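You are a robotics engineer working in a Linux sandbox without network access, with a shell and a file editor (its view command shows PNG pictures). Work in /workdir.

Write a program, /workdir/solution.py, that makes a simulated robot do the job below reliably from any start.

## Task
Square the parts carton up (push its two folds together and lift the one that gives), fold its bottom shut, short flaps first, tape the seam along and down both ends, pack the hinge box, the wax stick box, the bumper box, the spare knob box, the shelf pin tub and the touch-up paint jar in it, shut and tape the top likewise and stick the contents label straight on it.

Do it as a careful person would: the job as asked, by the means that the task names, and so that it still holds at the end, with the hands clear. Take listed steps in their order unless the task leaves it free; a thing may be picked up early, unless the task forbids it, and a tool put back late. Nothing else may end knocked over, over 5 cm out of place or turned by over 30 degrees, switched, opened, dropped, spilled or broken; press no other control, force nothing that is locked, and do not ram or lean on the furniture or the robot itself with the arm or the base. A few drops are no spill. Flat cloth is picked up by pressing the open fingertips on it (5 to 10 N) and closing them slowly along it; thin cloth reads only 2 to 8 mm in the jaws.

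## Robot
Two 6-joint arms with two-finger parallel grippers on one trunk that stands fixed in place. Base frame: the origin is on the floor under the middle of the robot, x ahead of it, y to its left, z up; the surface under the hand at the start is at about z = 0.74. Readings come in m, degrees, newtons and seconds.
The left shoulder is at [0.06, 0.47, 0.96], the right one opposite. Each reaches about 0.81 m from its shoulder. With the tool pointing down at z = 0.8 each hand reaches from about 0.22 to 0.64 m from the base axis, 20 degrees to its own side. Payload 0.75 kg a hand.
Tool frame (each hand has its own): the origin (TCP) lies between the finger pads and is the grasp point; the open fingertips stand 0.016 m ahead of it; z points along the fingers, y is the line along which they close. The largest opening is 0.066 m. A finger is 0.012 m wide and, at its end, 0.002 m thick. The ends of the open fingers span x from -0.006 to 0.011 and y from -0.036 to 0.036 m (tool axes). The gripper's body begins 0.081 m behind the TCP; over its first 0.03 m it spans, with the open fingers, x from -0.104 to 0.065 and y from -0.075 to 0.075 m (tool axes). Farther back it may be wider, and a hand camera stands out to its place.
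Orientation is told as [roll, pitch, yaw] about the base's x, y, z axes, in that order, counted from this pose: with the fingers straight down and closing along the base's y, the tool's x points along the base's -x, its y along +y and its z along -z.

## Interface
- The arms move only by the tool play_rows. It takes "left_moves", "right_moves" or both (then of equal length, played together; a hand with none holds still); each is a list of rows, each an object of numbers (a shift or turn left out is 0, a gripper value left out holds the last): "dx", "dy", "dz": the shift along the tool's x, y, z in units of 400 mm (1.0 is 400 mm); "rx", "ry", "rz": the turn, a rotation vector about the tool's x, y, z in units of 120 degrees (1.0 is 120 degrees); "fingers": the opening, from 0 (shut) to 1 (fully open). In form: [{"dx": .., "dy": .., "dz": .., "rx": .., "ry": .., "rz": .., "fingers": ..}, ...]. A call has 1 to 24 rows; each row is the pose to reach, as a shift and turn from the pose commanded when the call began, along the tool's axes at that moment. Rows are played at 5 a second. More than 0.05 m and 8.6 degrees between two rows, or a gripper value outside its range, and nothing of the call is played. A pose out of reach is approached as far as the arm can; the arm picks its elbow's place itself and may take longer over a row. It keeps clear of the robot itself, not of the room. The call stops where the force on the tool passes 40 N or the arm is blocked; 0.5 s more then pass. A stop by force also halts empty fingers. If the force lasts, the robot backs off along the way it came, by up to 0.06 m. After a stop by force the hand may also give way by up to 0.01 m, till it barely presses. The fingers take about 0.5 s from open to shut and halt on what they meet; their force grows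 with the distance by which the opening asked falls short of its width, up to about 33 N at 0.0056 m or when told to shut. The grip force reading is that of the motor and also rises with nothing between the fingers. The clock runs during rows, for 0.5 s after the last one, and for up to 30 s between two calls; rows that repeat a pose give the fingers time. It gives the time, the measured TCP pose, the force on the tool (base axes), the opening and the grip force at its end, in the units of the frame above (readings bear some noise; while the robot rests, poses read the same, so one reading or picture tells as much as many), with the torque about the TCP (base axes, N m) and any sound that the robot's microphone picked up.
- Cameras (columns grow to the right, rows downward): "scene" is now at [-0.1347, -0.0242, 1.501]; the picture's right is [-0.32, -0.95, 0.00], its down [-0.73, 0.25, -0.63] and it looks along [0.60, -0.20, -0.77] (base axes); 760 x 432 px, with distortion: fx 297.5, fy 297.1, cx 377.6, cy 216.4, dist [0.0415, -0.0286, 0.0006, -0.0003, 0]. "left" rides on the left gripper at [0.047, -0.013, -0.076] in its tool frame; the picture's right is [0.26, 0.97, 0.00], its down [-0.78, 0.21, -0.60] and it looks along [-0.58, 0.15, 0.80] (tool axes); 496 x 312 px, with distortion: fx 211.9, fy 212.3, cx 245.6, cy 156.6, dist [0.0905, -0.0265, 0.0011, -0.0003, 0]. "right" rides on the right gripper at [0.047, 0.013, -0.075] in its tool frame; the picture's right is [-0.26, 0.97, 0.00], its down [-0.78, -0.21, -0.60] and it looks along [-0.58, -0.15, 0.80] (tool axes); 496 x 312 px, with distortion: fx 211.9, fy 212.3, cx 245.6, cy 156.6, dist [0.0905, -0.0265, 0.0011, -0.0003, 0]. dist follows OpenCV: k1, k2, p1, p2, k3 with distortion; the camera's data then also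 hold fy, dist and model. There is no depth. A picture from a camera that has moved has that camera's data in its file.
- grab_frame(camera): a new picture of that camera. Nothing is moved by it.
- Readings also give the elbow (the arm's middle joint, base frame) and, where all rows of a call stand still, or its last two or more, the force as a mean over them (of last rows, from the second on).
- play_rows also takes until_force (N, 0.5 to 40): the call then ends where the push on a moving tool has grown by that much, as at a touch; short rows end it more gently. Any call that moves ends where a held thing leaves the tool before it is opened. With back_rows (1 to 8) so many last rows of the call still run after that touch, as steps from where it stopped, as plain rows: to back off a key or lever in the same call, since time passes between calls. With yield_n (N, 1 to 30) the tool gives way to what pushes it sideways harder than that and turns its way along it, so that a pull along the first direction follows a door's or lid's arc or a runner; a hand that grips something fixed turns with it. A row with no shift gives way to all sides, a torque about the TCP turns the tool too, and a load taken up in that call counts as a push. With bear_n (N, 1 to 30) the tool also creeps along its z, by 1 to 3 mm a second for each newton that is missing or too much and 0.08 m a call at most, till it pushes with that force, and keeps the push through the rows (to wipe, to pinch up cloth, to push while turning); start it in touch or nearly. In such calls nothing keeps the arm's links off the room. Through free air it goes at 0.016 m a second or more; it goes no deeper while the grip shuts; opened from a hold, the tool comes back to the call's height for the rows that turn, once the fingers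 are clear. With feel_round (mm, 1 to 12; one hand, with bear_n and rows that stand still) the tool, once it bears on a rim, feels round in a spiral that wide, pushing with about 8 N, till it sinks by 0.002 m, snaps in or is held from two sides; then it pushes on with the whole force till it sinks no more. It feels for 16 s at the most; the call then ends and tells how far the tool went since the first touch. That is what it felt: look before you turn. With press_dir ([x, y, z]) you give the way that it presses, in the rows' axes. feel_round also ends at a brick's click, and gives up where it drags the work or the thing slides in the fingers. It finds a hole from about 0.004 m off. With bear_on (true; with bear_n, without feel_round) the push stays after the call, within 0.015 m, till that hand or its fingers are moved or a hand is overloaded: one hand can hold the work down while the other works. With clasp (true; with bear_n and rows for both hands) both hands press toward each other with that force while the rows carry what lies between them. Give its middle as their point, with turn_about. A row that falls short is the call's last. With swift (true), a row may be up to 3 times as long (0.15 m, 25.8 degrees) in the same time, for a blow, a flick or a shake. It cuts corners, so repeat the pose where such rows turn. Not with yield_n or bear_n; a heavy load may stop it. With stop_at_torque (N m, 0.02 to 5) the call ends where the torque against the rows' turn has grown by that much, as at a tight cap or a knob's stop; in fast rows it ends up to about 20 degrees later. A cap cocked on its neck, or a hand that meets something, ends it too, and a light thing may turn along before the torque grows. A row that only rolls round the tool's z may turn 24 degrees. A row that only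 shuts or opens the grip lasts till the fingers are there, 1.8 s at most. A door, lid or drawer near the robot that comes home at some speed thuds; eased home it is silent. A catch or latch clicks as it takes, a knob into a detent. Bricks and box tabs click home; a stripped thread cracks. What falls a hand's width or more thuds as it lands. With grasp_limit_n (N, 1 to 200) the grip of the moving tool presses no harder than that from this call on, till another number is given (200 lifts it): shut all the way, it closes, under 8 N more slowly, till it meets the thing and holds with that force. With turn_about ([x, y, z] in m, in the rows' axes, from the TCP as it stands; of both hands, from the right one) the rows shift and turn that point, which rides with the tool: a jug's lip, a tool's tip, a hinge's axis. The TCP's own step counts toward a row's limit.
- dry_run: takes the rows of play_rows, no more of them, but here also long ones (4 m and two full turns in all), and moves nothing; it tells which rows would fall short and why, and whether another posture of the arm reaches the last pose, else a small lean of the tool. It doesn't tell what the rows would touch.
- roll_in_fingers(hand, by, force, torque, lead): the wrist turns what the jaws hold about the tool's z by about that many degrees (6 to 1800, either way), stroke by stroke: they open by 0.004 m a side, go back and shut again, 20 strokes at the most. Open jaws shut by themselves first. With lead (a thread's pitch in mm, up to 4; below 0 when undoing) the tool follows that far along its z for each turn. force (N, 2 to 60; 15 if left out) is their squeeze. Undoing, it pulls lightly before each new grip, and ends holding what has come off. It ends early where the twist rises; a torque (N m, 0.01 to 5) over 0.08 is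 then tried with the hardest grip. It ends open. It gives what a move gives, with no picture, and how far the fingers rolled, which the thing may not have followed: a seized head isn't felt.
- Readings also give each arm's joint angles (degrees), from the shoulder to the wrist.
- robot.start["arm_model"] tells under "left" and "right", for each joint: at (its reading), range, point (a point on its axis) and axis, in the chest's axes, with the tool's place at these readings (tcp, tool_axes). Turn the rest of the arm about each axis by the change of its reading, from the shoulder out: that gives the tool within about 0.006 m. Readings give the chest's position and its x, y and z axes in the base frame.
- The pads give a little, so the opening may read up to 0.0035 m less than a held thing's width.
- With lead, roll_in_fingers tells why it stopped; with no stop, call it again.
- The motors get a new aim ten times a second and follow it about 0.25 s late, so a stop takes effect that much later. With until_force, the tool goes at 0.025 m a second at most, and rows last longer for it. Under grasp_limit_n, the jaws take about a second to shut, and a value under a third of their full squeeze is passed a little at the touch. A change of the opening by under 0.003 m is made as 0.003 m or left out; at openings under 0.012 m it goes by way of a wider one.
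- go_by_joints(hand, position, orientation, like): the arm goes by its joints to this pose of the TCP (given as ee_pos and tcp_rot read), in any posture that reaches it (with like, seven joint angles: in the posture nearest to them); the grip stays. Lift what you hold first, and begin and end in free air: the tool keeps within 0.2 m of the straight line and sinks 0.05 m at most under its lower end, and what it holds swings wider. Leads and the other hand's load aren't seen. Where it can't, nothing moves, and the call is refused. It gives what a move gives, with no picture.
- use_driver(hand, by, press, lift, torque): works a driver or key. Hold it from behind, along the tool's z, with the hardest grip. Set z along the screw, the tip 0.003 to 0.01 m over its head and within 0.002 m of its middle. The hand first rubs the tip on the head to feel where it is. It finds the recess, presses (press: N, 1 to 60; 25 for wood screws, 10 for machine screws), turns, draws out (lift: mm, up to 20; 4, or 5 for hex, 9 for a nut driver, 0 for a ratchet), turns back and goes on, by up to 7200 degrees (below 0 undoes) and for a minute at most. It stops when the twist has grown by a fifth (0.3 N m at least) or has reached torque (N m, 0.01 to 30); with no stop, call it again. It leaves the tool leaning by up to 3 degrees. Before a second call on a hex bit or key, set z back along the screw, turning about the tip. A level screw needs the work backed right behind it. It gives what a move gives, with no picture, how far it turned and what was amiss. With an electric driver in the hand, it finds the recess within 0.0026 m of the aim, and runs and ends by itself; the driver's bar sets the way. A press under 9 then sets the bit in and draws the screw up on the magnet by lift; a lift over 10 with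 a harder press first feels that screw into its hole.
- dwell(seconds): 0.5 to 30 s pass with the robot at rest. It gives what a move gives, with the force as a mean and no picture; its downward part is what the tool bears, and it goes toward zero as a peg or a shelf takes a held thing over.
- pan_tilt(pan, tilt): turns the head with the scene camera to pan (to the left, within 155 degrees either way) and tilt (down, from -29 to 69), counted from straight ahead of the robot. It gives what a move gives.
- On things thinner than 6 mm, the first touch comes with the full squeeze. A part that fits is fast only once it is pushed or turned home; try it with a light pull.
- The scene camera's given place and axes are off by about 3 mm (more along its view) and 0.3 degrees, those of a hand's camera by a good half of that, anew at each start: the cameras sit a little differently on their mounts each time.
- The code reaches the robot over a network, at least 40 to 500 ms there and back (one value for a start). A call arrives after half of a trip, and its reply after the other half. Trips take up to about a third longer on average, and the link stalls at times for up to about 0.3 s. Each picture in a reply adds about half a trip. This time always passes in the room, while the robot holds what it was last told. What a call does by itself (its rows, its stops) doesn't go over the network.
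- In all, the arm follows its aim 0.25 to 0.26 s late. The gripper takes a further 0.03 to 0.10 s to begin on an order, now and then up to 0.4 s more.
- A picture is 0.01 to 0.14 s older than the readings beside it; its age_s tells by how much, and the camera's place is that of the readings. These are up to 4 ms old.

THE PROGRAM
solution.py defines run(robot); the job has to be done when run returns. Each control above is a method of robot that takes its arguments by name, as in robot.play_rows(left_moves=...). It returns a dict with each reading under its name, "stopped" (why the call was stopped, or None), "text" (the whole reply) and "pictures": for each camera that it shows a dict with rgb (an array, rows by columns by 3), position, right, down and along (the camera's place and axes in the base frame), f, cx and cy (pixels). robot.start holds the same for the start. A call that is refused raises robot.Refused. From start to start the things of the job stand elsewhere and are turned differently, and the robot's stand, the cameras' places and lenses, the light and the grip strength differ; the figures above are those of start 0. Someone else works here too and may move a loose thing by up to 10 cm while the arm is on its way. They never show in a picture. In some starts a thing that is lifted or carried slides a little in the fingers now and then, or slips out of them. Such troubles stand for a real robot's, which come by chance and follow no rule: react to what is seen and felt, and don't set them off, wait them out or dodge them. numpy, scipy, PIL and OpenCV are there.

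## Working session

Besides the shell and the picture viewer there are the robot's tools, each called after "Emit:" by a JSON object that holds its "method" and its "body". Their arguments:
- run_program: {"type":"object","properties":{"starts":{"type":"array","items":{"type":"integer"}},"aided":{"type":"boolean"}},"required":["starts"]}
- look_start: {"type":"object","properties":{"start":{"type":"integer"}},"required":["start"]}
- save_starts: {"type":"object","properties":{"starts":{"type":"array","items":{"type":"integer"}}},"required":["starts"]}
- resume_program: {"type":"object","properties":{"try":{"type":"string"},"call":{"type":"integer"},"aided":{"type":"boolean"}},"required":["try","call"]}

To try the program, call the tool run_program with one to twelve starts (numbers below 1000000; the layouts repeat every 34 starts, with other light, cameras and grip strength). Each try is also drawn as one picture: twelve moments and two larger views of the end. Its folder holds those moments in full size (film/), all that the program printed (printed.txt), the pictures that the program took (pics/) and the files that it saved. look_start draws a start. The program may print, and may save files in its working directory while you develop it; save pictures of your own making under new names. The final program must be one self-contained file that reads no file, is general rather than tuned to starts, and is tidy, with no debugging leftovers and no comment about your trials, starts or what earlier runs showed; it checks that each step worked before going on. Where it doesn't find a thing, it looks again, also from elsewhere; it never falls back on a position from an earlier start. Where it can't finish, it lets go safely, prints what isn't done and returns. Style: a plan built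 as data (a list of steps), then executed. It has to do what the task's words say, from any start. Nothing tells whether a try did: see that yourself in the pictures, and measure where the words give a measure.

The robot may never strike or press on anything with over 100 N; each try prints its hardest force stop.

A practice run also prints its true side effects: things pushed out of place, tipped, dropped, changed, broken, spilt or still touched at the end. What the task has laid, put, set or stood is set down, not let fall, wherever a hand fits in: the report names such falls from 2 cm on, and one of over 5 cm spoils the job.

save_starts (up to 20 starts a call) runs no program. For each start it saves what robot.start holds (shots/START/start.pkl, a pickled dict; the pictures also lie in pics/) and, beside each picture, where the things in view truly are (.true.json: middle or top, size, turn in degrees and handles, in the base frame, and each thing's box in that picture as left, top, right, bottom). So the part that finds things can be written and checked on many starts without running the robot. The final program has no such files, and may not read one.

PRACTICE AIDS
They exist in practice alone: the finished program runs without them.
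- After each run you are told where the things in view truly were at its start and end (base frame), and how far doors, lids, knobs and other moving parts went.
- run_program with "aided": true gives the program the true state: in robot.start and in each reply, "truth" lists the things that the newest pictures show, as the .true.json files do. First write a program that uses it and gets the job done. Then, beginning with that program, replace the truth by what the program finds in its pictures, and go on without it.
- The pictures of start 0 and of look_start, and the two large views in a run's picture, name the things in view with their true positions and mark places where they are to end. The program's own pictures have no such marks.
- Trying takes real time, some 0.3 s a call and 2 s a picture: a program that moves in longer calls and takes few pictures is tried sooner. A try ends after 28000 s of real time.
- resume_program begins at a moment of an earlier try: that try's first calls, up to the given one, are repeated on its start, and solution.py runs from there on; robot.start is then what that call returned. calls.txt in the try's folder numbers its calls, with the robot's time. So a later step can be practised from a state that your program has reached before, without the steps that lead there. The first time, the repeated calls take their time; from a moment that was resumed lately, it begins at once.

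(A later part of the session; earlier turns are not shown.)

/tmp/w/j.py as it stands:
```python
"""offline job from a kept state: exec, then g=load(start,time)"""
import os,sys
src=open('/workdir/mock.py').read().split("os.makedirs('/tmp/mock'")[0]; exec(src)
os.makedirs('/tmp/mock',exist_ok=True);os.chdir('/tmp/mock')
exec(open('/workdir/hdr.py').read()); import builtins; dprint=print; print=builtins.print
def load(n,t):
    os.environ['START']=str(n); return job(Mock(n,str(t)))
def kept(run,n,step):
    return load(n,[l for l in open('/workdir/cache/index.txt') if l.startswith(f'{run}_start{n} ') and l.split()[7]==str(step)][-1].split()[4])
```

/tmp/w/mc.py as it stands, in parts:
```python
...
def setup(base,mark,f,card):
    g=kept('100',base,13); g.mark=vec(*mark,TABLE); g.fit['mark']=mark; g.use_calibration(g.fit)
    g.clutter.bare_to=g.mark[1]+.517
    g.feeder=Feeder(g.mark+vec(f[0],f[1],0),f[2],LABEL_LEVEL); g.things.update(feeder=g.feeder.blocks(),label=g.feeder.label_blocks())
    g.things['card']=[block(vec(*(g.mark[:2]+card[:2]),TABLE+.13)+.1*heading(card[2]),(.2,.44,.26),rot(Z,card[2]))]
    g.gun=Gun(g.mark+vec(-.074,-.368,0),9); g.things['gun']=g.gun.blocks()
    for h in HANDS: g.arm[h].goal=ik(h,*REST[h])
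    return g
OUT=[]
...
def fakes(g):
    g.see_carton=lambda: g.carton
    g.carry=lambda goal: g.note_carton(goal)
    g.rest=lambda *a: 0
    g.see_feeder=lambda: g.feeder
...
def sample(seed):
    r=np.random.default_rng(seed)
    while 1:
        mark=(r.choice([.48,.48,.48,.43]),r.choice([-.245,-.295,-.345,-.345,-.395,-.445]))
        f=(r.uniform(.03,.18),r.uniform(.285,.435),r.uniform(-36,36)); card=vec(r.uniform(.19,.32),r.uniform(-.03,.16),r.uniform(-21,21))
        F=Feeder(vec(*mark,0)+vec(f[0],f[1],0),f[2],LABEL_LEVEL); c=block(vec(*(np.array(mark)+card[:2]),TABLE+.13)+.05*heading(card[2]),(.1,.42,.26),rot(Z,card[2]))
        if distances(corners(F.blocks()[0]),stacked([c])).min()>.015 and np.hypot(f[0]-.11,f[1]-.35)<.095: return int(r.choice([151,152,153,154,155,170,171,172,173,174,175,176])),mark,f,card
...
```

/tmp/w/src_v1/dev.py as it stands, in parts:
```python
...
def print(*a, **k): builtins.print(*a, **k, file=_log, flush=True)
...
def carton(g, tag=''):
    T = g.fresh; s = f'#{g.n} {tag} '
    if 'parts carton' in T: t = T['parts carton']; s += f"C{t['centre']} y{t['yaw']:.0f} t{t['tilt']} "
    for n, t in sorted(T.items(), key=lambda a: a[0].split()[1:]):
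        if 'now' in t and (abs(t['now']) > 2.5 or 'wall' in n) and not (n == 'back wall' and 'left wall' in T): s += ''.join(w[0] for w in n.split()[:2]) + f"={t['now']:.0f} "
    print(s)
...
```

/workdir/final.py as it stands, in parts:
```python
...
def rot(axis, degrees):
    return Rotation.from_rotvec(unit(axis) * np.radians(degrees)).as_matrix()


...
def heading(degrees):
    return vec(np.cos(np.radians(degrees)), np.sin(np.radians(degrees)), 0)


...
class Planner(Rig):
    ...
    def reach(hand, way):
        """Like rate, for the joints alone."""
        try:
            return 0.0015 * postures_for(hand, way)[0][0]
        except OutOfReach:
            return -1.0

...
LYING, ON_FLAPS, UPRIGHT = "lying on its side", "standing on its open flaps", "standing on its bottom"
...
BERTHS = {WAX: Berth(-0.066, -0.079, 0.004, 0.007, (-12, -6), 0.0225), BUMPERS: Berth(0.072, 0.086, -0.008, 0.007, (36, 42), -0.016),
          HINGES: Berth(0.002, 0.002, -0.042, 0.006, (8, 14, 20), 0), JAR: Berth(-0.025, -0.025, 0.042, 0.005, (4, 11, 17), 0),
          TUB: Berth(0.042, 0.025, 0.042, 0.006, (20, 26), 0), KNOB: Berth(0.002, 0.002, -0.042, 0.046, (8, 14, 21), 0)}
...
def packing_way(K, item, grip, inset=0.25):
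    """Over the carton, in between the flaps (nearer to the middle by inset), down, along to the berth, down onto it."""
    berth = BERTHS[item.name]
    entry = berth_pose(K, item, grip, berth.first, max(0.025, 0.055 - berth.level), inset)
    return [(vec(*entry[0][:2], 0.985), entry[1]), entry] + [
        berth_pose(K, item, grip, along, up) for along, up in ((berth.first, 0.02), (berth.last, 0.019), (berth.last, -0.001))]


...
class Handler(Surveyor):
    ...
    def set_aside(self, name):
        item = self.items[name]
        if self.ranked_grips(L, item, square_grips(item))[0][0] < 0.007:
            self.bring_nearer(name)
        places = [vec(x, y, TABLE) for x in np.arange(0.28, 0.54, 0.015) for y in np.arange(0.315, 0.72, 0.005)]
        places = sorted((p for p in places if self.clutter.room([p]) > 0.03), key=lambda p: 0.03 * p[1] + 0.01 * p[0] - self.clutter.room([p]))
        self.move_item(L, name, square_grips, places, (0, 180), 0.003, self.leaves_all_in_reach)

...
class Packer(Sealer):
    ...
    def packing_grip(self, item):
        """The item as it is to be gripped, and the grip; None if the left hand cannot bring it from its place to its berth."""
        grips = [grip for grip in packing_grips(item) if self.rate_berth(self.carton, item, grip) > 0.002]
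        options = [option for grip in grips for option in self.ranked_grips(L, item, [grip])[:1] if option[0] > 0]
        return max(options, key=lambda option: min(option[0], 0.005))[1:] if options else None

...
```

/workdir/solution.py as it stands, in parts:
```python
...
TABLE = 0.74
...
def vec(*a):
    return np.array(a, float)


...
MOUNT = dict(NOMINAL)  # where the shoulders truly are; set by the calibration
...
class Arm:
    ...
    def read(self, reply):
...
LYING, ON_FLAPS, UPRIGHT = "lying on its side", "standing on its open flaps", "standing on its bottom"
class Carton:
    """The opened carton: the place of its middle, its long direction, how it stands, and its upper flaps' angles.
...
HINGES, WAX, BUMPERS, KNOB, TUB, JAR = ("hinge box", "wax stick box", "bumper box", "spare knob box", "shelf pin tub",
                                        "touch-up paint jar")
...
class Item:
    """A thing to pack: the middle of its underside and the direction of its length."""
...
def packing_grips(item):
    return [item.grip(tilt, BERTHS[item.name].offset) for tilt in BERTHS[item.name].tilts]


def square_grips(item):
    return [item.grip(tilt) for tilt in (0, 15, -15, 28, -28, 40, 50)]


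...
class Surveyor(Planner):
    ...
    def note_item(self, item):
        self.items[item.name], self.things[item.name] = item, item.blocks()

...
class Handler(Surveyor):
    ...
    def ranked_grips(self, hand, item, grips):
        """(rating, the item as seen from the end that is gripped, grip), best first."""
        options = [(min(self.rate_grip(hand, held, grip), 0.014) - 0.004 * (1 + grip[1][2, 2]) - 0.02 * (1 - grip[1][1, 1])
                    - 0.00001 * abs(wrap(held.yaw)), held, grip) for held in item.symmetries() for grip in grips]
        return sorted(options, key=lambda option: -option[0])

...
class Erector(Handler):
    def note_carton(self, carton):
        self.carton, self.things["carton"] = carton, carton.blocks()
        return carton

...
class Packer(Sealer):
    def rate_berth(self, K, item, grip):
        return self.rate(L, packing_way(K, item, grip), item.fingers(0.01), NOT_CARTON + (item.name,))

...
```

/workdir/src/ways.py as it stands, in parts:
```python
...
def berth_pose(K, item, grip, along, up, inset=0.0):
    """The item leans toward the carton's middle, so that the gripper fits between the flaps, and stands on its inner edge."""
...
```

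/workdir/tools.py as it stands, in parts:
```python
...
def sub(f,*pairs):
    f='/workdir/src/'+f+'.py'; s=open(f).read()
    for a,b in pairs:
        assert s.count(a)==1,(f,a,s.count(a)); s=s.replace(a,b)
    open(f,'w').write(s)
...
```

```bash
cd /workdir && cp solution.py /tmp/w/sol_backup.py && cat hdr.py | head -20; tail -3 cache/index.txt; cat > /tmp/w/h32.py <<'E'
exec(open('/tmp/w/j.py').read())
g=kept('102',54,16)
print(g.mark, MOUNT['left'][0], g.carton.centre, g.carton.yaw)
for n,i in g.items.items(): print(n,i.foot,i.yaw,i.size)
print(list(g.things))
sizes={n:i.size for n,i in g.items.items()}
g.mark=vec(g.mark[0],g.mark[1],TABLE)
g.things={k:v for k,v in g.things.items() if k in('bench','robot')}
for n,(x,y,a) in {KNOB:(.352,.354,-90),TUB:(.446,.354,0),JAR:(.462,.453,0),HINGES:(.293,.447,0)}.items():
    g.note_item(Item(n,vec(x,y,TABLE),a,sizes[n]))
g.note_carton(Carton(vec(.351,-.029,g.carton.centre[2]),-84,UPRIGHT,(0,0)))
for x in (.275,.28,.285,.29,.295,.30,.31):
    it=Item(HINGES,vec(x,.447,TABLE),0,sizes[HINGES]); g.note_item(it)
    print(x,'berth',[round(g.rate_berth(g.carton,it,gr),4) for gr in packing_grips(it)],'pick',[round(g.ranked_grips(L,it,[gr])[0][0],4) for gr in packing_grips(it)],'square',[round(g.ranked_grips(L,it,[gr])[0][0],4) for gr in square_grips(it)])
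E
python3 /tmp/w/h32.py 2>&1 | tail -30
```

```text
for _f in ('core','world','cam','calib','vision','carton','things','finding','ways','skills','plan','dev','dev2'): exec(compile(open(f'/workdir/src/{_f}.py').read(),_f,'exec'))
102_start58 start 58 time 1929.3 n 922 24 press the label on, straight
102_start60 start 60 time 2028.7 n 924 23 lay the label on
102_start60 start 60 time 2069.4 n 941 24 press the label on, straight
[ 0.4784 -0.294   0.74  ] [0.0545 0.4677 0.9591] [ 0.3623 -0.0027  0.792 ] -78.87952954381329
hinge box [0.3393 0.3613 0.74  ] -0.25274786807476346 [0.078 0.044 0.04 ]
wax stick box [0.443  0.3599 0.74  ] -180.02772016456277 [0.075 0.032 0.022]
bumper box [0.4021 0.4549 0.74  ] -0.36079297690884005 [0.062 0.04  0.02 ]
spare knob box [0.4   0.645 0.74 ] 0 [0.042 0.046 0.04 ]
shelf pin tub [0.34 0.55 0.74] 0 [0.041 0.041 0.034]
touch-up paint jar [0.46  0.555 0.74 ] 0 [0.041 0.041 0.042]
['robot', 'bench', 'next work place', 'card', 'feeder', 'label', 'carton', 'shelf pin tub', 'spare knob box', 'touch-up paint jar', 'gun']
0.275 berth [-1.0, 0.0148, 0.028] pick [np.float64(0.0066), np.float64(-1.0001), np.float64(-1.0002)] square [np.float64(0.014), np.float64(-1.0001), np.float64(0.0139), np.float64(-1.0005), np.float64(0.0135), np.float64(-1.0009), np.float64(-1.0014)]
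0.28 berth [-1.0, 0.0148, 0.028] pick [np.float64(0.0074), np.float64(-0.0056), np.float64(-1.0002)] square [np.float64(0.014), np.float64(-1.0001), np.float64(0.0139), np.float64(-1.0005), np.float64(0.0135), np.float64(-1.0009), np.float64(-1.0014)]
0.285 berth [-1.0, 0.0148, 0.028] pick [np.float64(0.0082), np.float64(-0.0051), np.float64(-1.0002)] square [np.float64(0.014), np.float64(-1.0001), np.float64(0.0139), np.float64(-1.0005), np.float64(0.0135), np.float64(-1.0009), np.float64(-1.0014)]
0.29 berth [-1.0, 0.0148, 0.028] pick [np.float64(0.0089), np.float64(-0.0045), np.float64(-1.0002)] square [np.float64(0.014), np.float64(-1.0001), np.float64(0.0139), np.float64(-1.0005), np.float64(0.0135), np.float64(-1.0009), np.float64(-1.0014)]
0.295 berth [-1.0, 0.0148, 0.028] pick [np.float64(0.0097), np.float64(-0.0038), np.float64(-1.0002)] square [np.float64(0.014), np.float64(-0.0056), np.float64(0.0139), np.float64(-1.0005), np.float64(0.0135), np.float64(-1.0009), np.float64(-1.0014)]
0.3 berth [-1.0, 0.0148, 0.028] pick [np.float64(0.0105), np.float64(-0.0031), np.float64(-1.0002)] square [np.float64(0.014), np.float64(-0.0051), np.float64(0.0139), np.float64(-1.0005), np.float64(0.0135), np.float64(-0.0087), np.float64(-1.0014)]
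0.31 berth [-1.0, 0.0148, 0.028] pick [np.float64(0.012), np.float64(-0.0016), np.float64(-1.0002)] square [np.float64(0.014), np.float64(-0.0038), np.float64(0.0139), np.float64(-1.0005), np.float64(0.0129), np.float64(-0.0015), np.float64(-1.0014)]
```

```bash
cd /workdir && grep -n "def stands_well" -A10 src/skills.py; grep -n "def best_of" -A22 src/*.py; grep -n "def see_placed_carton" -A12 src/skills.py; head -5 runs/103_start88/calls.txt; cat runs/103_start88/printed.txt; ls runs/103_start88; ls runs/103_start88/pics | grep left | head -60 | tr '\n' ' '
```

```text
404:    def stands_well(self, ratings):
405-        K, placed = self.carton, self.placed
406-        if ratings == self.placed_for and np.linalg.norm(K.centre - placed.centre) < 0.015 and abs(K.yaw - placed.yaw) < 5:
407-            return True
408-        return all(rating > 0.005 for rating in ratings(K))
409-
410-    def see_placed_carton(self):
411-        K = self.see_carton()
412-        if not self.stands_well(self.placed_for):
413-            raise Trouble("the carton is not where it was put")
414-        return K
src/world.py:104:def best_of(options, ratings, enough):
src/world.py-105-    """The option with the best least rating; ratings(option) yields them. The search is content with less as it goes on."""
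src/world.py-106-    best = -0.5, None
src/world.py-107-    for count, option in enumerate(options):
src/world.py-108-        least = np.inf
src/world.py-109-        for rating in ratings(option):
src/world.py-110-            least = min(least, rating)
src/world.py-111-            if least <= best[0]:
src/world.py-112-                break
src/world.py-113-        else:
src/world.py-114-            best = least, option
src/world.py-115-        if best[0] >= enough * 0.997 ** count:
src/world.py-116-            break
src/world.py-117-    if count > 6 or not isinstance(option, int): print('  best', round(best[0], 4), count)  # DEV
src/world.py-118-    return best
src/world.py-119-
src/world.py-120-
src/world.py-121-def places_round(x, y, yaw, reach, turns):
src/world.py-122-    """Places and yaws near these, the nearest first."""
src/world.py-123-    options = [(dx, dy, turn) for dx in np.arange(reach[0], reach[1], 0.012) for dy in np.arange(reach[2], reach[3], 0.015) for turn in turns]
src/world.py-124-    return [(vec(x + dx, y + dy, TABLE), yaw + turn) for dx, dy, turn in sorted(options, key=lambda o: np.linalg.norm(o * vec(1, 1, 0.003)))]
src/world.py-125-
src/world.py-126-
410:    def see_placed_carton(self):
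411-        K = self.see_carton()
412-        if not self.stands_well(self.placed_for):
413-            raise Trouble("the carton is not where it was put")
414-        return K
415-
416-    def room_on_bench(self, K):
417-        """A rating of how far the carton keeps from the leads of the next work place."""
418-        return 0.008 + 0.3 * (self.clutter.bare_to - K.surface()[:, 1].max())
419-
420-    def best_place(self, ratings, places, stance, anyway=False):
421-        """The rating of the best of the places, and the carton there; or the carton as it is, if it stands well."""
422-        K = self.see_carton()
1 5.1 s play_rows
2 7.0 s pan_tilt
3 8.6 s dwell
4 9.1 s grab_frame
5 11.8 s pan_tilt
Trouble: the fingers missed the hinge box
The carton is packed, taped and labelled.
calls.txt
film
film.png
pics
printed.txt
solution.py
000_left.json 000_left.png 015_left.json 015_left.png 019_left.json 019_left.png 023_left.json 023_left.png 027_left.json 027_left.png 032_left.json 032_left.png 036_left.json 036_left.png 040_left.json 040_left.png 096_left.json 096_left.png 100_left.json 100_left.png 110_left.json 110_left.png 129_left.json 129_left.png 134_left.json 134_left.png 150_left.json 150_left.png 155_left.json 155_left.png 170_left.json 170_left.png 173_left.json 173_left.png 191_left.json 191_left.png 194_left.json 194_left.png 244_left.json 244_left.png 247_left.json 247_left.png 459_left.json 459_left.png 497_left.json 497_left.png 500_left.json 500_left.png 517_left.json 517_left.png 524_left.json 524_left.png 528_left.json 528_left.png 548_left.json 548_left.png 552_left.json 552_left.png 558_left.json 558_left.png 
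```

```bash
cd /workdir && sed -n 1,30p mont.py | head -30; P=runs/103_start88/pics; python3 mont.py /tmp/a.png 3 1 $P/096_left.png $P/100_left.png $P/110_left.png $P/548_left.png $P/552_left.png $P/558_left.png; ls runs/103_start88/pics | grep left.png | tail -22 | tr '\n' ' '; echo; ls runs/103_start89/pics | grep left.png | tr '\n' ' '
```

```text
import sys
from PIL import Image, ImageDraw
# usage: mont.py out cols scale files...
out,cols,sc=sys.argv[1],int(sys.argv[2]),float(sys.argv[3])
ims=[Image.open(f).convert('RGB') for f in sys.argv[4:]]
w=max(int(i.width*sc) for i in ims);h=max(int(i.height*sc) for i in ims)
W=Image.new('RGB',(w*cols,h*((len(ims)+cols-1)//cols)))
for k,(i,f) in enumerate(zip(ims,sys.argv[4:])):
    i=i.resize((int(i.width*sc),int(i.height*sc)),Image.LANCZOS); ImageDraw.Draw(i).text((3,3),f.split('/')[-1],fill=(255,255,0))
    W.paste(i,(w*(k%cols),h*(k//cols)))
W.save(out)
244_left.png 247_left.png 459_left.png 497_left.png 500_left.png 517_left.png 524_left.png 528_left.png 548_left.png 552_left.png 558_left.png 577_left.png 580_left.png 584_left.png 602_left.png 607_left.png 611_left.png 629_left.png 635_left.png 639_left.png 661_left.png 809_left.png 
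000_left.png 015_left.png 018_left.png 022_left.png 026_left.png 031_left.png 035_left.png 038_left.png 093_left.png 096_left.png 111_left.png 116_left.png 134_left.png 137_left.png 150_left.png 154_left.png 172_left.png 176_left.png 193_left.png 197_left.png 412_left.png 449_left.png 452_left.png 471_left.png 478_left.png 483_left.png 506_left.png 510_left.png 514_left.png 528_left.png 530_left.png 549_left.png 554_left.png 558_left.png 576_left.png 581_left.png 584_left.png 602_left.png 608_left.png 611_left.png 631_left.png 779_left.png 
```

View /tmp/a.png

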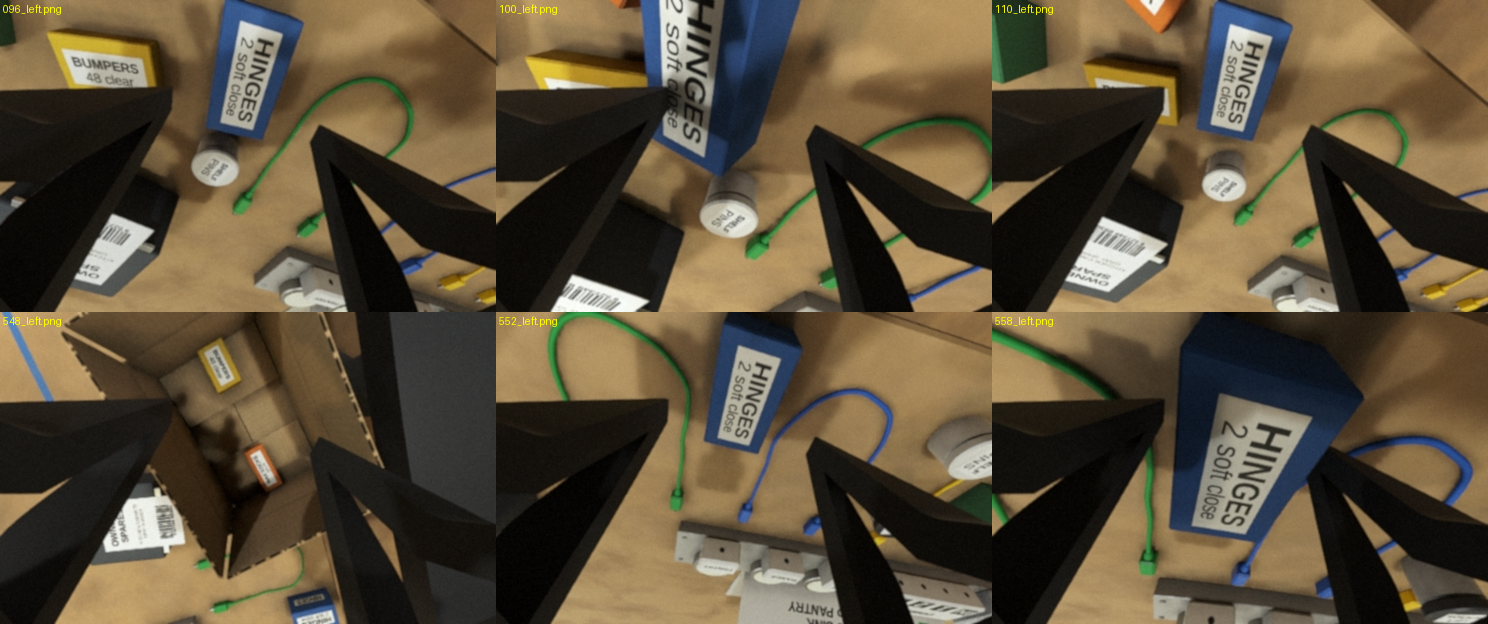

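```bash
cd /workdir && mkdir -p /tmp/w/src_v2 && cp src/*.py /tmp/w/src_v2/ && cat ed.sh && cat /tmp/w/mc.py | head -70; grep -n "class Clutter" -A45 src/finding.py src/vision.py | cut -d- -f3- | head -60
```

```text
#!/bin/bash
cd /workdir; (echo "exec(open('/workdir/tools.py').read().split('class Plot')[0].split('for _f')[0]); exec('def sub'+open('/workdir/tools.py').read().split('def sub')[1].split('#END')[0])"; cat) | python3 -
exec(open('/tmp/w/j.py').read())
import time
def setup(base,mark,f,card):
    g=kept('100',base,13); g.mark=vec(*mark,TABLE); g.fit['mark']=mark; g.use_calibration(g.fit)
    g.clutter.bare_to=g.mark[1]+.517
    g.feeder=Feeder(g.mark+vec(f[0],f[1],0),f[2],LABEL_LEVEL); g.things.update(feeder=g.feeder.blocks(),label=g.feeder.label_blocks())
    g.things['card']=[block(vec(*(g.mark[:2]+card[:2]),TABLE+.13)+.1*heading(card[2]),(.2,.44,.26),rot(Z,card[2]))]
    g.gun=Gun(g.mark+vec(-.074,-.368,0),9); g.things['gun']=g.gun.blocks()
    for h in HANDS: g.arm[h].goal=ik(h,*REST[h])
    return g
OUT=[]
def fake_best(options,ratings,enough,_b=best_of):
    r=_b(options,ratings,enough); OUT.append(r[0]); return r
def fakes(g):
    g.see_carton=lambda: g.carton
    g.carry=lambda goal: g.note_carton(goal)
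    g.rest=lambda *a: 0
    g.see_feeder=lambda: g.feeder
class Done(Exception): pass
def stop(*a,**k): raise Done()
def chain_plan(g,which='fcpCl'):
    global best_of,print
    fakes(g); res={}; best_of=fake_best; P=print; print=lambda *a,**k:0
    def run(tag,f):
        OUT.clear(); t=time.time()
        try: f()
        except Done: pass
        except Trouble as e: res[tag+'!']=1
        res[tag]=round((OUT[-1] if tag!='l' or len(OUT)<2 or tag+'!' in res else OUT[-2])*1000) if OUT else None; res[tag+'K']=(g.carton.centre[:2].round(3).tolist(),round(g.carton.yaw),round(time.time()-t))
    rating,goal=best_of((Flat(*at) for at in places_round(0.39, -0.305, -90, (-0.048, 0.04, -0.06, 0.11), (0, 6, -6, 12, -12))),g.squaring_ratings,.012)
    res['f']=round(rating*1000); g.note_carton(lying_tube(goal)); g.placed_for=None
    run('c',lambda: g.bring_to_closing_place(ON_FLAPS))
    g.note_carton(g.carton.with_flaps(90,90))
    run('p',g.bring_to_packing_place)
    run('C',lambda: g.bring_to_closing_place(UPRIGHT))
    g.note_carton(g.carton.with_flaps(90,90))
    for n in ITEMS: g.things.pop(n,None)
    t=time.time(); log=[]; bp=g.best_place
    def spy(*a):
        r=bp(*a); log.append(f'{g.pincher[0]}{min(r[0],.099)*1000:.0f}'); return r
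    g.best_place=spy
    try: g.bring_to_labelling_place(); b=g.best_turn(g.carton); log.append(f'turn{b[1]}:{b[0]*1000:.0f}')
    except Trouble: log.append('FAIL')
    res['l']=','.join(log); res['lK']=(g.carton.centre[:2].round(3).tolist(),round(g.carton.yaw),round(time.time()-t))
    print=P
    return res
def sample(seed):
    r=np.random.default_rng(seed)
    while 1:
        mark=(r.choice([.48,.48,.48,.43]),r.choice([-.245,-.295,-.345,-.345,-.395,-.445]))
        f=(r.uniform(.03,.18),r.uniform(.285,.435),r.uniform(-36,36)); card=vec(r.uniform(.19,.32),r.uniform(-.03,.16),r.uniform(-21,21))
        F=Feeder(vec(*mark,0)+vec(f[0],f[1],0),f[2],LABEL_LEVEL); c=block(vec(*(np.array(mark)+card[:2]),TABLE+.13)+.05*heading(card[2]),(.1,.42,.26),rot(Z,card[2]))
        if distances(corners(F.blocks()[0]),stacked([c])).min()>.015 and np.hypot(f[0]-.11,f[1]-.35)<.095: return int(r.choice([151,152,153,154,155,170,171,172,173,174,175,176])),mark,f,card
if __name__=='__main__' and len(sys.argv)>1:
    for seed in eval(sys.argv[1]):
        s=sample(seed) if seed>=0 else (174,(.48,-.395),(.146,.339,35),vec(.25,.05,0)); g=setup(*s); res=chain_plan(g)
        print(seed,np.round(s[1],3),np.round(s[2],3),np.round(s[3],2),' '.join(f"{k}={v}" for k,v in res.items() if 'K' not in k),'|',res['pK'],res['lK'],flush=True)
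src/finding.py:250:class Clutter:
    """A map of the bench: how far each place is from anything that lies there, and how far to the left its front is bare."""

    def __init__(self, views, mark):
        self.xs, self.ys = grid((0.15, -0.35), (0.75, 0.85), 0.003)
        x, y = np.meshgrid(self.xs, self.ys, indexing="ij")
        points, bare = np.stack([x, y, np.full_like(x, TABLE + 0.003)], -1), np.zeros(x.shape, bool)
        taken = x < mark[0] - 0.19
        for view in views:
            seen = view.sees(points.reshape(-1, 3)).reshape(x.shape)
            odd = np.max([view.tint(name) for name in ("blue", "green", "yellow", "red", "grey")] + [view.tint("orange") - 0.25], 0)
            odd = view.sample(odd, view.project(points)) > 0.3
            odd &= y > mark[1] + 0.25
            taken, bare = taken | seen & odd, bare | seen & ~odd
        self.free = ndimage.distance_transform_edt(bare & ~taken) * 0.003
        front = (taken & (np.abs(x - mark[0] + 0.08) < 0.06) & (y > mark[1] + 0.48)).sum(0) > 5
        self.bare_to = self.ys[front].min(initial=self.ys[-1])

    def room(self, points):
        at = (np.asarray(points)[:, :2] - [self.xs[0], self.ys[0]]) / 0.003
        return float(ndimage.map_coordinates(self.free, at.T, order=1).min())


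def share_inside(item, K, view):
    """How well the item fits a picture of the open carton's inside: in its berth, or else anywhere on the floor."""
    berth = BERTHS[item.name]
    floor = np.array([K.at(along, across, -0.095) for along in np.arange(-0.1, 0.11, 0.02) for across in np.arange(-0.06, 0.07, 0.02)])
    view.balance(floor)
    guesses = [Item(item.name, place, K.yaw + turn, item.size) for place in floor for turn in range(0, 1 if item.round else 180, 45)]
    guesses.sort(key=lambda guess: -filling(guess, view))
    best = 0.0
    for guess in [Item(item.name, (*K.at(berth.last, berth.across)[:2], TABLE + berth.level), K.yaw, item.size)] + guesses[:30]:
        best = max(best, fit_item(guess, [view], K.blocks())[1])
        if best > 0.7:
            break
    return best
```

```bash
cd /workdir && ./ed.sh <<'E'
sub('skills',
('''        for item in map(self.items.get, BERTHS):
            yield max(self.rate_berth(K, item, grip) for grip in packing_grips(item))
''','''        for item, worths in self.waiting:
            yield max(min(self.rate_berth(K, item, grip), worth) for grip, worth in zip(packing_grips(item), worths))
'''),
('''    def bring_to_packing_place(self):
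        places''','''    def grip_worths(self, item):
        """A packing grip counts for little if the item would first have to be moved for it, and need not be for another."""
        takes = [self.ranked_grips(L, item, [grip])[0][0] > 0.002 for grip in packing_grips(item)]
        return [np.inf if take or not any(takes) else 0.003 for take in takes]

    def bring_to_packing_place(self):
        self.waiting = [(self.items[name], self.grip_worths(self.items[name])) for name in BERTHS if name not in self.packed]
        places'''),
('''                self.set_aside(name)
            self.put_in''','''                self.set_aside(name, lambda spot: self.packing_grip(spot) is not None)
            self.put_in'''),
('''    def set_aside(self, name):
''','''    def set_aside(self, name, suits):
'''),
('''(0, 180), 0.003, self.leaves_all_in_reach)''','''(0, 180), 0.003, suits)'''),
('''            self.set_aside(min(waiting, key=lambda item: (self.awkward[item.name], np.linalg.norm(item.foot - MOUNT[L][0]))).name)
''','''            nearest = min(waiting, key=lambda item: (self.awkward[item.name], np.linalg.norm(item.foot - MOUNT[L][0])))
            self.set_aside(nearest.name, self.leaves_all_in_reach)
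'''))
E
grep -n "set_aside" src/*.py; cat > /tmp/w/h32b.py <<'E'
exec(open('/tmp/w/mc.py').read().split("if __name__")[0])
# ratings of the packing place with only the first tilts, and with all
for seed in range(12):
    s=sample(seed); out=[]
    for first in (0,1):
        g=setup(*s); fakes(g); P=print; print=lambda *a,**k:0
        g.note_carton(Carton(vec(.39,-.2,TABLE),-70,ON_FLAPS,(90,90))); g.placed_for=None
        if first: g.grip_worths=lambda item:[np.inf,-1,-1]
        else: g.grip_worths=lambda item:[np.inf]*3
        best_of=fake_best; OUT.clear(); t=time.time()
        try: g.bring_to_packing_place()
        except Trouble as e: out.append('FAIL')
        print=P; out.append((round(OUT[-1],4),g.carton.centre[:2].round(3).tolist(),round(g.carton.yaw),round(time.time()-t)))
    print(seed,s[1],np.round(s[2],2),out,flush=True)
E
python3 /tmp/w/h32b.py
```

```text
src/skills.py:284:    def set_aside(self, name, suits):
src/skills.py:297:            self.set_aside(nearest.name, self.leaves_all_in_reach)
src/skills.py:762:                self.set_aside(name, lambda spot: self.packing_grip(spot) is not None)
0 (np.float64(0.43), np.float64(-0.345)) [  0.07   0.29 -34.81] [(0.0112, [0.324, 0.0], -84, 1), (0.0112, [0.324, 0.0], -84, 1)]
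1 (np.float64(0.48), np.float64(-0.345)) [ 0.11  0.29 18.25] [(np.float64(0.0177), [0.36, 0.0], -78, 0), (0.015, [0.348, 0.0], -78, 0)]
2 (np.float64(0.43), np.float64(-0.295)) [  0.07   0.41 -29.38] [(0.0185, [0.348, 0.0], -78, 0), (0.0185, [0.348, 0.0], -78, 0)]
3 (np.float64(0.43), np.float64(-0.245)) [0.07 0.41 5.92] [(0.014, [0.36, 0.0], -78, 0), (0.014, [0.36, 0.0], -78, 0)]
4 (np.float64(0.48), np.float64(-0.445)) [  0.11   0.43 -30.18] [(np.float64(0.0059), [0.336, -0.045], -90, 2), (np.float64(0.0014), [0.324, -0.03], -90, 3)]
5 (np.float64(0.48), np.float64(-0.395)) [  0.15   0.36 -15.42] [(np.float64(0.0119), [0.36, -0.015], -90, 1), (np.float64(0.0093), [0.324, -0.015], -84, 2)]
6 (np.float64(0.48), np.float64(-0.345)) [ 0.08  0.34 -9.04] [(np.float64(0.0177), [0.36, 0.0], -78, 0), (0.017, [0.36, 0.0], -78, 0)]
7 (np.float64(0.43), np.float64(-0.345)) [  0.16   0.4  -19.79] [(np.float64(0.0177), [0.36, 0.0], -78, 0), (np.float64(0.0153), [0.36, 0.015], -84, 1)]
8 (np.float64(0.48), np.float64(-0.295)) [ 0.18  0.33 20.78] [(np.float64(0.0191), [0.36, 0.0], -78, 0), (0.0159, [0.36, 0.0], -78, 0)]
9 (np.float64(0.48), np.float64(-0.445)) [ 0.07  0.38 19.98] [(np.float64(0.0059), [0.312, -0.045], -90, 3), (np.float64(0.0014), [0.312, -0.03], -90, 5)]
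10 (np.float64(0.43), np.float64(-0.445)) [  0.06   0.41 -25.25] [(np.float64(0.0059), [0.324, -0.045], -90, 4), (np.float64(0.0014), [0.324, -0.03], -90, 4)]
11 (np.float64(0.48), np.float64(-0.245)) [  0.1    0.38 -33.93] [(np.float64(0.0191), [0.36, 0.0], -78, 0), (0.0175, [0.36, 0.0], -78, 0)]
```

```bash
cd /workdir && cat > /tmp/w/marks.py <<'E'
exec(open('/tmp/w/j.py').read())
seen={}
for l in open('/workdir/cache/index.txt'):
    w=l.split()
    if int(w[0][:3])>=97 and w[7]=='14': seen[(w[0][:3],int(w[2]))]=1
for run,n in seen:
    try: g=kept(run,n,14)
    except Exception as e: print(run,n,'x',repr(e)[:50]); continue
    fl=''
    for name in BERTHS:
        it=g.items[name]
        p=[g.ranked_grips(L,it,[gr])[0][0]>0.002 for gr in packing_grips(it)]; b=[g.rate_berth(g.carton,it,gr)>0.002 for gr in packing_grips(it)]
        fl+=' '+name[:3]+':'+''.join('B' if x and y else 'p' if x else 'b' if y else '-' for x,y in zip(p,b))
    print(run,n,n%34,g.mark[:2].round(2),g.carton.centre[:2].round(3),round(g.carton.yaw),fl,g.items[HINGES].foot[:2].round(2))
E
python3 /tmp/w/marks.py 2>&1 | sort -k5,5 -k4,4 | cut -c1-150
```

```text
100 154 18 [ 0.43 -0.45] [ 0.322 -0.048] -92  wax:pB bum:BB hin:pBB tou:BBB she:BB spa:pBB [0.3 0.4]
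100 172 2 [ 0.43 -0.4 ] [ 0.352 -0.03 ] -84  wax:pB bum:BB hin:pbb tou:BBB she:BB spa:pBB [0.3  0.45]
102 60 26 [ 0.43 -0.35] [ 0.362 -0.016] -84  wax:pB bum:BB hin:pBB tou:BBB she:BB spa:pBB [0.28 0.32]
102 62 28 [ 0.43 -0.39] [ 0.34  -0.031] -79  wax:pB bum:BB hin:pbb tou:BBB she:BB spa:pBB [0.3  0.45]
098 116 14 [ 0.48 -0.34] [ 0.36  -0.002] -78  wax:BB bum:BB hin:BBB tou:BBB she:BB spa:BBB [0.4  0.41]
098 141 5 [ 0.48 -0.35] [ 0.348 -0.001] -84  wax:BB bum:BB hin:BBb tou:BBB she:BB spa:BBB [0.34 0.5 ]
098 142 6 [ 0.48 -0.34] [ 0.35  -0.002] -79  wax:BB bum:BB hin:BBB tou:BBB she:BB spa:BBB [0.34 0.32]
098 143 7 [ 0.48 -0.24] [ 0.364 -0.001] -79  wax:BB bum:BB hin:BBB tou:BBB she:BB spa:BBB [0.39 0.32]
098 144 8 [ 0.48 -0.35] [ 0.362 -0.003] -78  wax:BB bum:BB hin:BBb tou:BBB she:BB spa:BBB [0.34 0.5 ]
098 145 9 [ 0.48 -0.24] [ 0.362 -0.003] -78  wax:BB bum:BB hin:BBB tou:BBB she:BB spa:BBB [0.39 0.32]
098 146 10 [ 0.48 -0.35] [ 0.361 -0.003] -78  wax:BB bum:BB hin:BBb tou:BBB she:BB spa:BBB [0.34 0.5 ]
098 147 11 [ 0.48 -0.24] [ 0.363 -0.002] -78  wax:BB bum:BB hin:BBb tou:BBB she:BB spa:BBB [0.34 0.41]
098 148 12 [ 0.48 -0.34] [ 0.363 -0.003] -79  wax:BB bum:BB hin:BBb tou:BBB she:BB spa:BBB [0.34 0.5 ]
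098 149 13 [ 0.48 -0.35] [ 0.365 -0.003] -78  wax:BB bum:BB hin:BBb tou:BBB she:BB spa:BBB [0.4  0.41]
098 150 14 [ 0.48 -0.34] [ 0.36  -0.003] -78  wax:BB bum:BB hin:BBB tou:BBB she:BB spa:BBB [0.4  0.41]
100 151 15 [ 0.48 -0.25] [ 0.363 -0.003] -79  wax:BB bum:BB hin:BBb tou:BBB she:BB spa:BBB [0.34 0.41]
100 152 16 [ 0.48 -0.34] [ 0.363 -0.003] -78  wax:BB bum:BB hin:BBB tou:BBB she:BB spa:BBB [0.34 0.32]
100 153 17 [ 0.48 -0.35] [ 0.363 -0.002] -78  wax:BB bum:BB hin:BBB tou:BBB she:BB spa:BBB [0.4  0.41]
100 155 19 [ 0.48 -0.24] [0.361 0.001] -79  wax:BB bum:BB hin:BBB tou:BBB she:BB spa:BBB [0.39 0.32]
100 170 0 [ 0.48 -0.34] [ 0.362 -0.015] -84  wax:pB bum:BB hin:pBb tou:BBB she:BB spa:pBB [0.34 0.5 ]
100 171 1 [ 0.48 -0.35] [ 0.36  -0.003] -77  wax:BB bum:BB hin:BBb tou:BBB she:BB spa:BBB [0.34 0.5 ]
100 173 3 [ 0.48 -0.3 ] [ 0.36  -0.001] -78  wax:BB bum:BB hin:BBB tou:BBB she:BB spa:BBB [0.34 0.36]
100 174 4 [ 0.48 -0.39] [ 0.362 -0.029] -85  wax:pB bum:BB hin:pbb tou:BBB she:BB spa:pBB [0.34 0.45]
100 175 5 [ 0.48 -0.35] [ 0.337 -0.003] -78  wax:BB bum:BB hin:BBb tou:BBB she:BB spa:BBB [0.34 0.5 ]
100 176 6 [ 0.48 -0.35] [ 0.349 -0.017] -79  wax:BB bum:BB hin:BBb tou:BBB she:BB spa:BBB [0.34 0.5 ]
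102 22 22 [ 0.48 -0.39] [ 0.339 -0.032] -77  wax:pB bum:BB hin:Bbb tou:BBB she:BB spa:BBB [0.34 0.45]
102 27 27 [ 0.48 -0.35] [ 0.365 -0.002] -78  wax:BB bum:BB hin:BBb tou:BBB she:BB spa:BBB [0.34 0.5 ]
102 29 29 [ 0.48 -0.35] [ 0.362 -0.016] -84  wax:pB bum:BB hin:pbb tou:BBB she:BB spa:pBB [0.34 0.5 ]
102 54 20 [ 0.48 -0.29] [ 0.362 -0.003] -78  wax:BB bum:BB hin:BBB tou:BBB she:BB spa:BBB [0.34 0.36]
102 55 21 [ 0.48 -0.25] [ 0.363 -0.003] -78  wax:BB bum:BB hin:BBB tou:BBB she:BB spa:BBB [0.48 0.32]
102 56 22 [ 0.48 -0.4 ] [ 0.349 -0.031] -84  wax:pB bum:Bb hin:pBB tou:BBB she:BB spa:pBB [0.4  0.36]
102 57 23 [ 0.48 -0.25] [ 0.362 -0.002] -79  wax:BB bum:BB hin:BBB tou:BBB she:BB spa:BBB [0.39 0.32]
102 58 24 [ 0.48 -0.35] [ 0.359 -0.003] -78  wax:BB bum:BB hin:BBb tou:BBB she:BB spa:BBB [0.34 0.5 ]
102 61 27 [ 0.48 -0.34] [ 0.362 -0.002] -79  wax:BB bum:BB hin:BBB tou:BBB she:BB spa:BBB [0.34 0.32]
102 63 29 [ 0.48 -0.35] [ 0.363 -0.004] -78  wax:BB bum:BB hin:Bbb tou:BBB she:BB spa:BBB [0.34 0.5 ]
```

```bash
cd /workdir && sed -n 178,200p src/ways.py; sed -n 15,53p src/things.py
```

```text
    edge = vec(*K.at(along, berth.across * (1 - inset) - half)[:2], TABLE + berth.level + up)
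    return placed(grip, edge + half * axes[:, 1], axes)


def packing_way(K, item, grip, inset=0.25):
    """Over the carton, in between the flaps (nearer to the middle by inset), down, along to the berth, down onto it."""
    berth = BERTHS[item.name]
    entry = berth_pose(K, item, grip, berth.first, max(0.025, 0.055 - berth.level), inset)
    return [(vec(*entry[0][:2], 0.985), entry[1]), entry] + [
        berth_pose(K, item, grip, along, up) for along, up in ((berth.first, 0.02), (berth.last, 0.019), (berth.last, -0.001))]


SIDE = {L: 1, R: -1}


def pinch_axes(hand, yaw, turn, down=14):
    """The right hand's ways with the label are the mirror images of the left one's."""
    return aim(yaw + SIDE[hand] * turn, down, -90 * SIDE[hand])


def pinching_way(feeder, hand, turn):
    """The hand takes the label by its free corner and peels it off."""
    own = feeder.axes * [1, SIDE[hand], 1]
        self.name, self.foot, self.yaw = name, np.array(foot, float), yaw
        self.tint, self.round = ITEMS[name][0], name in (TUB, JAR)
        self.size = vec(*ITEMS[name][1]) if size is None else size

    @property
    def upright(self):
        return bool(self.size[2] == ITEMS[self.name][1][2])

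    def on_its_side(self):
        return Item(self.name, self.foot, self.yaw, self.size[[0, 2, 1]])

    def blocks(self):
        middle = self.foot + self.size[2] / 2 * Z
        if self.round:
            return [block(middle, self.size * [0.92, 0.38, 1], rot(Z, a)) for a in (0, 45, 90, 135)]
        return [block(middle, self.size, rot(Z, self.yaw))]

    def points(self):
        if self.round:
            return np.vstack([ring(self.foot, 0.019), ring(self.foot + self.size[2] * Z, 0.0205)])
        return corners(self.blocks()[0])

    def symmetries(self):
        turns = range(0, 360, 20) if self.round else range(0, 360, 90 if self.name == KNOB else 180)
        return [Item(self.name, self.foot, wrap(self.yaw + turn), self.size[[1, 0, 2]] if turn % 180 == 90 else self.size) for turn in turns]

    def fingers(self, spare):
        return min(1.0, (self.size[1] + spare) / FULL_OPENING)

    def grip(self, tilt, along=0.0):
        """Tool pose in the item's frame, closing across it and leaning back along it by tilt."""
        return vec(along, 0, max(0.0195, self.size[2] - 0.015)), rot(Y, -tilt) @ DOWN

    def balls(self, grip):
        r = min(self.size[1:]) / 2
        reach = self.size / 2 - r
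        centres = np.array([vec(x, y, self.size[2] / 2) for x in (-reach[0], 0, reach[0]) for y in (-reach[1], reach[1])])
        return np.column_stack([(centres - grip[0]) @ grip[1], np.full(len(centres), 1.15 * r)])
```

```bash
cd /workdir && cat > /tmp/w/h32c.py <<'E'
exec(open('/tmp/w/j.py').read())
g=kept('100',154,14)
for c in ((.351,-.029,-84),(.362,-.029,-85),(.336,-.045,-90),(.35,-.06,-90)):
  K=Carton(vec(c[0],c[1],TABLE),c[2],UPRIGHT,(0,0)); print(c)
  for name in BERTHS:
    it=g.items[name]
    print('  ',name[:5],[[round(g.reach(L,[p])*1000) for p in packing_way(K,it,gr)] for gr in packing_grips(it)])
E
python3 /tmp/w/h32c.py
```

```text
(0.351, -0.029, -84)
   wax s [[-1000, 21, 18, 22, 20], [12, 29, 26, 30, 27]]
   bumpe [[51, 34, 30, 26, 23], [56, 35, 31, 28, 24]]
   hinge [[-1000, 22, 20, 20, 17], [17, 29, 27, 27, 23], [36, 34, 32, 31, 28]]
   touch [[45, 40, 34, 34, 31], [60, 46, 40, 40, 37], [66, 45, 40, 40, 37]]
   shelf [[36, 33, 28, 32, 29], [52, 37, 31, 30, 27]]
   spare [[-1000, 23, 25, 25, 23], [17, 31, 32, 32, 29], [40, 37, 38, 38, 35]]
(0.362, -0.029, -85)
   wax s [[-1000, 19, 15, 20, 17], [5, 27, 23, 27, 25]]
   bumpe [[48, 32, 28, 24, 21], [53, 34, 30, 26, 23]]
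   hinge [[-1000, 18, 17, 17, 14], [10, 26, 24, 24, 21], [29, 32, 29, 29, 26]]
   touch [[40, 38, 33, 33, 30], [58, 44, 39, 38, 35], [64, 46, 41, 41, 37]]
   shelf [[31, 32, 26, 31, 27], [49, 36, 30, 31, 28]]
   spare [[-1000, 19, 22, 22, 20], [10, 28, 29, 29, 27], [32, 34, 36, 36, 33]]
(0.336, -0.045, -90)
   wax s [[-1000, 18, 15, 20, 17], [1, 27, 23, 27, 24]]
   bumpe [[45, 32, 27, 24, 20], [52, 34, 29, 26, 22]]
   hinge [[-1000, 16, 16, 16, 13], [7, 25, 23, 23, 20], [26, 30, 28, 28, 25]]
   touch [[40, 38, 33, 33, 30], [58, 44, 38, 38, 35], [63, 45, 41, 40, 37]]
   shelf [[31, 32, 26, 30, 27], [49, 35, 29, 31, 28]]
   spare [[-1000, 18, 21, 20, 18], [7, 26, 28, 28, 26], [29, 33, 35, 35, 32]]
(0.35, -0.06, -90)
   wax s [[-1000, 4, 1, 10, 7], [-1000, 18, 14, 19, 17]]
   bumpe [[26, 25, 21, 17, 13], [44, 28, 23, 20, 16]]
   hinge [[-1000, -1000, 4, 3, 1], [-1000, 15, 14, 14, 12], [6, 23, 21, 21, 18]]
   touch [[22, 32, 26, 26, 23], [43, 38, 33, 33, 29], [57, 43, 37, 37, 33]]
   shelf [[12, 25, 19, 24, 21], [30, 29, 23, 28, 25]]
   spare [[-1000, -1000, 6, 6, 5], [-1000, 16, 19, 19, 17], [10, 26, 27, 27, 25]]
```

```bash
cd /workdir && ./ed.sh <<'E'
sub('ways',
('''    """Over the carton, in between the flaps (nearer to the middle by inset), down, along to the berth, down onto it."""
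    berth = BERTHS[item.name]
    entry = berth_pose(K, item, grip, berth.first, max(0.025, 0.055 - berth.level), inset)
    return [(vec(*entry[0][:2], 0.985), entry[1]), entry] + [
''','''    """Over the carton, in between the flaps (nearer to the middle by inset), down, along to the berth, down onto it.

    Over the carton a steep hand leans back a little, as the arm reaches less far up there."""
    berth = BERTHS[item.name]
    entry = berth_pose(K, item, grip, berth.first, max(0.025, 0.055 - berth.level), inset)
    lean = rot(heading(K.yaw + 90), -10 * (entry[1][2, 2] < -0.96))
    return [(vec(*entry[0][:2], 0.985), lean @ entry[1]), entry] + [
'''))
E
sed -n 170,180p src/ways.py; python3 /tmp/w/h32c.py; python3 /tmp/w/h32b.py
```

```text
            [(last[0] - back * last[1][:, 2], last[1]) for back in (0.045, 0.08)], guns)


def berth_pose(K, item, grip, along, up, inset=0.0):
    """The item leans toward the carton's middle, so that the gripper fits between the flaps, and stands on its inner edge."""
    berth = BERTHS[item.name]
    half = np.copysign(item.size[1] / 2, berth.across)
    axes = rot(K.along, 460 * berth.across) @ rot(Z, K.yaw)
    edge = vec(*K.at(along, berth.across * (1 - inset) - half)[:2], TABLE + berth.level + up)
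    return placed(grip, edge + half * axes[:, 1], axes)

(0.351, -0.029, -84)
   wax s [[23, 21, 18, 22, 20], [41, 29, 26, 30, 27]]
   bumpe [[51, 34, 30, 26, 23], [56, 35, 31, 28, 24]]
   hinge [[-1000, 22, 20, 20, 17], [17, 29, 27, 27, 23], [36, 34, 32, 31, 28]]
   touch [[45, 40, 34, 34, 31], [60, 46, 40, 40, 37], [66, 45, 40, 40, 37]]
   shelf [[36, 33, 28, 32, 29], [52, 37, 31, 30, 27]]
   spare [[-1000, 23, 25, 25, 23], [17, 31, 32, 32, 29], [40, 37, 38, 38, 35]]
(0.362, -0.029, -85)
   wax s [[17, 19, 15, 20, 17], [35, 27, 23, 27, 25]]
   bumpe [[48, 32, 28, 24, 21], [53, 34, 30, 26, 23]]
   hinge [[-1000, 18, 17, 17, 14], [10, 26, 24, 24, 21], [29, 32, 29, 29, 26]]
   touch [[40, 38, 33, 33, 30], [58, 44, 39, 38, 35], [64, 46, 41, 41, 37]]
   shelf [[31, 32, 26, 31, 27], [49, 36, 30, 31, 28]]
   spare [[-1000, 19, 22, 22, 20], [10, 28, 29, 29, 27], [32, 34, 36, 36, 33]]
(0.336, -0.045, -90)
   wax s [[16, 18, 15, 20, 17], [33, 27, 23, 27, 24]]
   bumpe [[45, 32, 27, 24, 20], [52, 34, 29, 26, 22]]
   hinge [[-1000, 16, 16, 16, 13], [7, 25, 23, 23, 20], [26, 30, 28, 28, 25]]
   touch [[40, 38, 33, 33, 30], [58, 44, 38, 38, 35], [63, 45, 41, 40, 37]]
   shelf [[31, 32, 26, 30, 27], [49, 35, 29, 31, 28]]
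   spare [[-1000, 18, 21, 20, 18], [7, 26, 28, 28, 26], [29, 33, 35, 35, 32]]
(0.35, -0.06, -90)
   wax s [[-1000, 4, 1, 10, 7], [14, 18, 14, 19, 17]]
   bumpe [[26, 25, 21, 17, 13], [44, 28, 23, 20, 16]]
   hinge [[-1000, -1000, 4, 3, 1], [-1000, 15, 14, 14, 12], [6, 23, 21, 21, 18]]
   touch [[22, 32, 26, 26, 23], [43, 38, 33, 33, 29], [57, 43, 37, 37, 33]]
   shelf [[12, 25, 19, 24, 21], [30, 29, 23, 28, 25]]
   spare [[-1000, -1000, 6, 6, 5], [-1000, 16, 19, 19, 17], [10, 26, 27, 27, 25]]
0 (np.float64(0.43), np.float64(-0.345)) [  0.07   0.29 -34.81] [(0.0112, [0.324, 0.0], -84, 2), (0.0112, [0.324, 0.0], -84, 2)]
1 (np.float64(0.48), np.float64(-0.345)) [ 0.11  0.29 18.25] [(np.float64(0.0177), [0.36, 0.0], -78, 0), (0.0156, [0.36, 0.0], -78, 0)]
2 (np.float64(0.43), np.float64(-0.295)) [  0.07   0.41 -29.38] [(0.0185, [0.348, 0.0], -78, 1), (0.0185, [0.348, 0.0], -78, 1)]
3 (np.float64(0.43), np.float64(-0.245)) [0.07 0.41 5.92] [(0.014, [0.36, 0.0], -78, 0), (0.014, [0.36, 0.0], -78, 0)]
4 (np.float64(0.48), np.float64(-0.445)) [  0.11   0.43 -30.18] [(np.float64(0.0078), [0.36, -0.06], -84, 4), (np.float64(0.0033), [0.312, -0.045], -84, 4)]
5 (np.float64(0.48), np.float64(-0.395)) [  0.15   0.36 -15.42] [(np.float64(0.0138), [0.36, -0.03], -84, 1), (np.float64(0.0093), [0.336, -0.015], -84, 3)]
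6 (np.float64(0.48), np.float64(-0.345)) [ 0.08  0.34 -9.04] [(np.float64(0.0177), [0.36, 0.0], -78, 0), (np.float64(0.0177), [0.36, 0.0], -78, 0)]
7 (np.float64(0.43), np.float64(-0.345)) [  0.16   0.4  -19.79] [(np.float64(0.0177), [0.36, 0.0], -78, 0), (np.float64(0.0177), [0.348, 0.0], -78, 1)]
8 (np.float64(0.48), np.float64(-0.295)) [ 0.18  0.33 20.78] [(np.float64(0.0191), [0.36, 0.0], -78, 0), (np.float64(0.0191), [0.36, 0.0], -78, 0)]
9 (np.float64(0.48), np.float64(-0.445)) [ 0.07  0.38 19.98] [(np.float64(0.0078), [0.348, -0.06], -84, 4), (np.float64(0.0014), [0.312, -0.03], -90, 7)]
10 (np.float64(0.43), np.float64(-0.445)) [  0.06   0.41 -25.25] [(np.float64(0.0059), [0.324, -0.045], -90, 3), (np.float64(0.0033), [0.312, -0.045], -84, 4)]
11 (np.float64(0.48), np.float64(-0.245)) [  0.1    0.38 -33.93] [(np.float64(0.0191), [0.36, 0.0], -78, 0), (np.float64(0.0191), [0.36, 0.0], -78, 0)]
```

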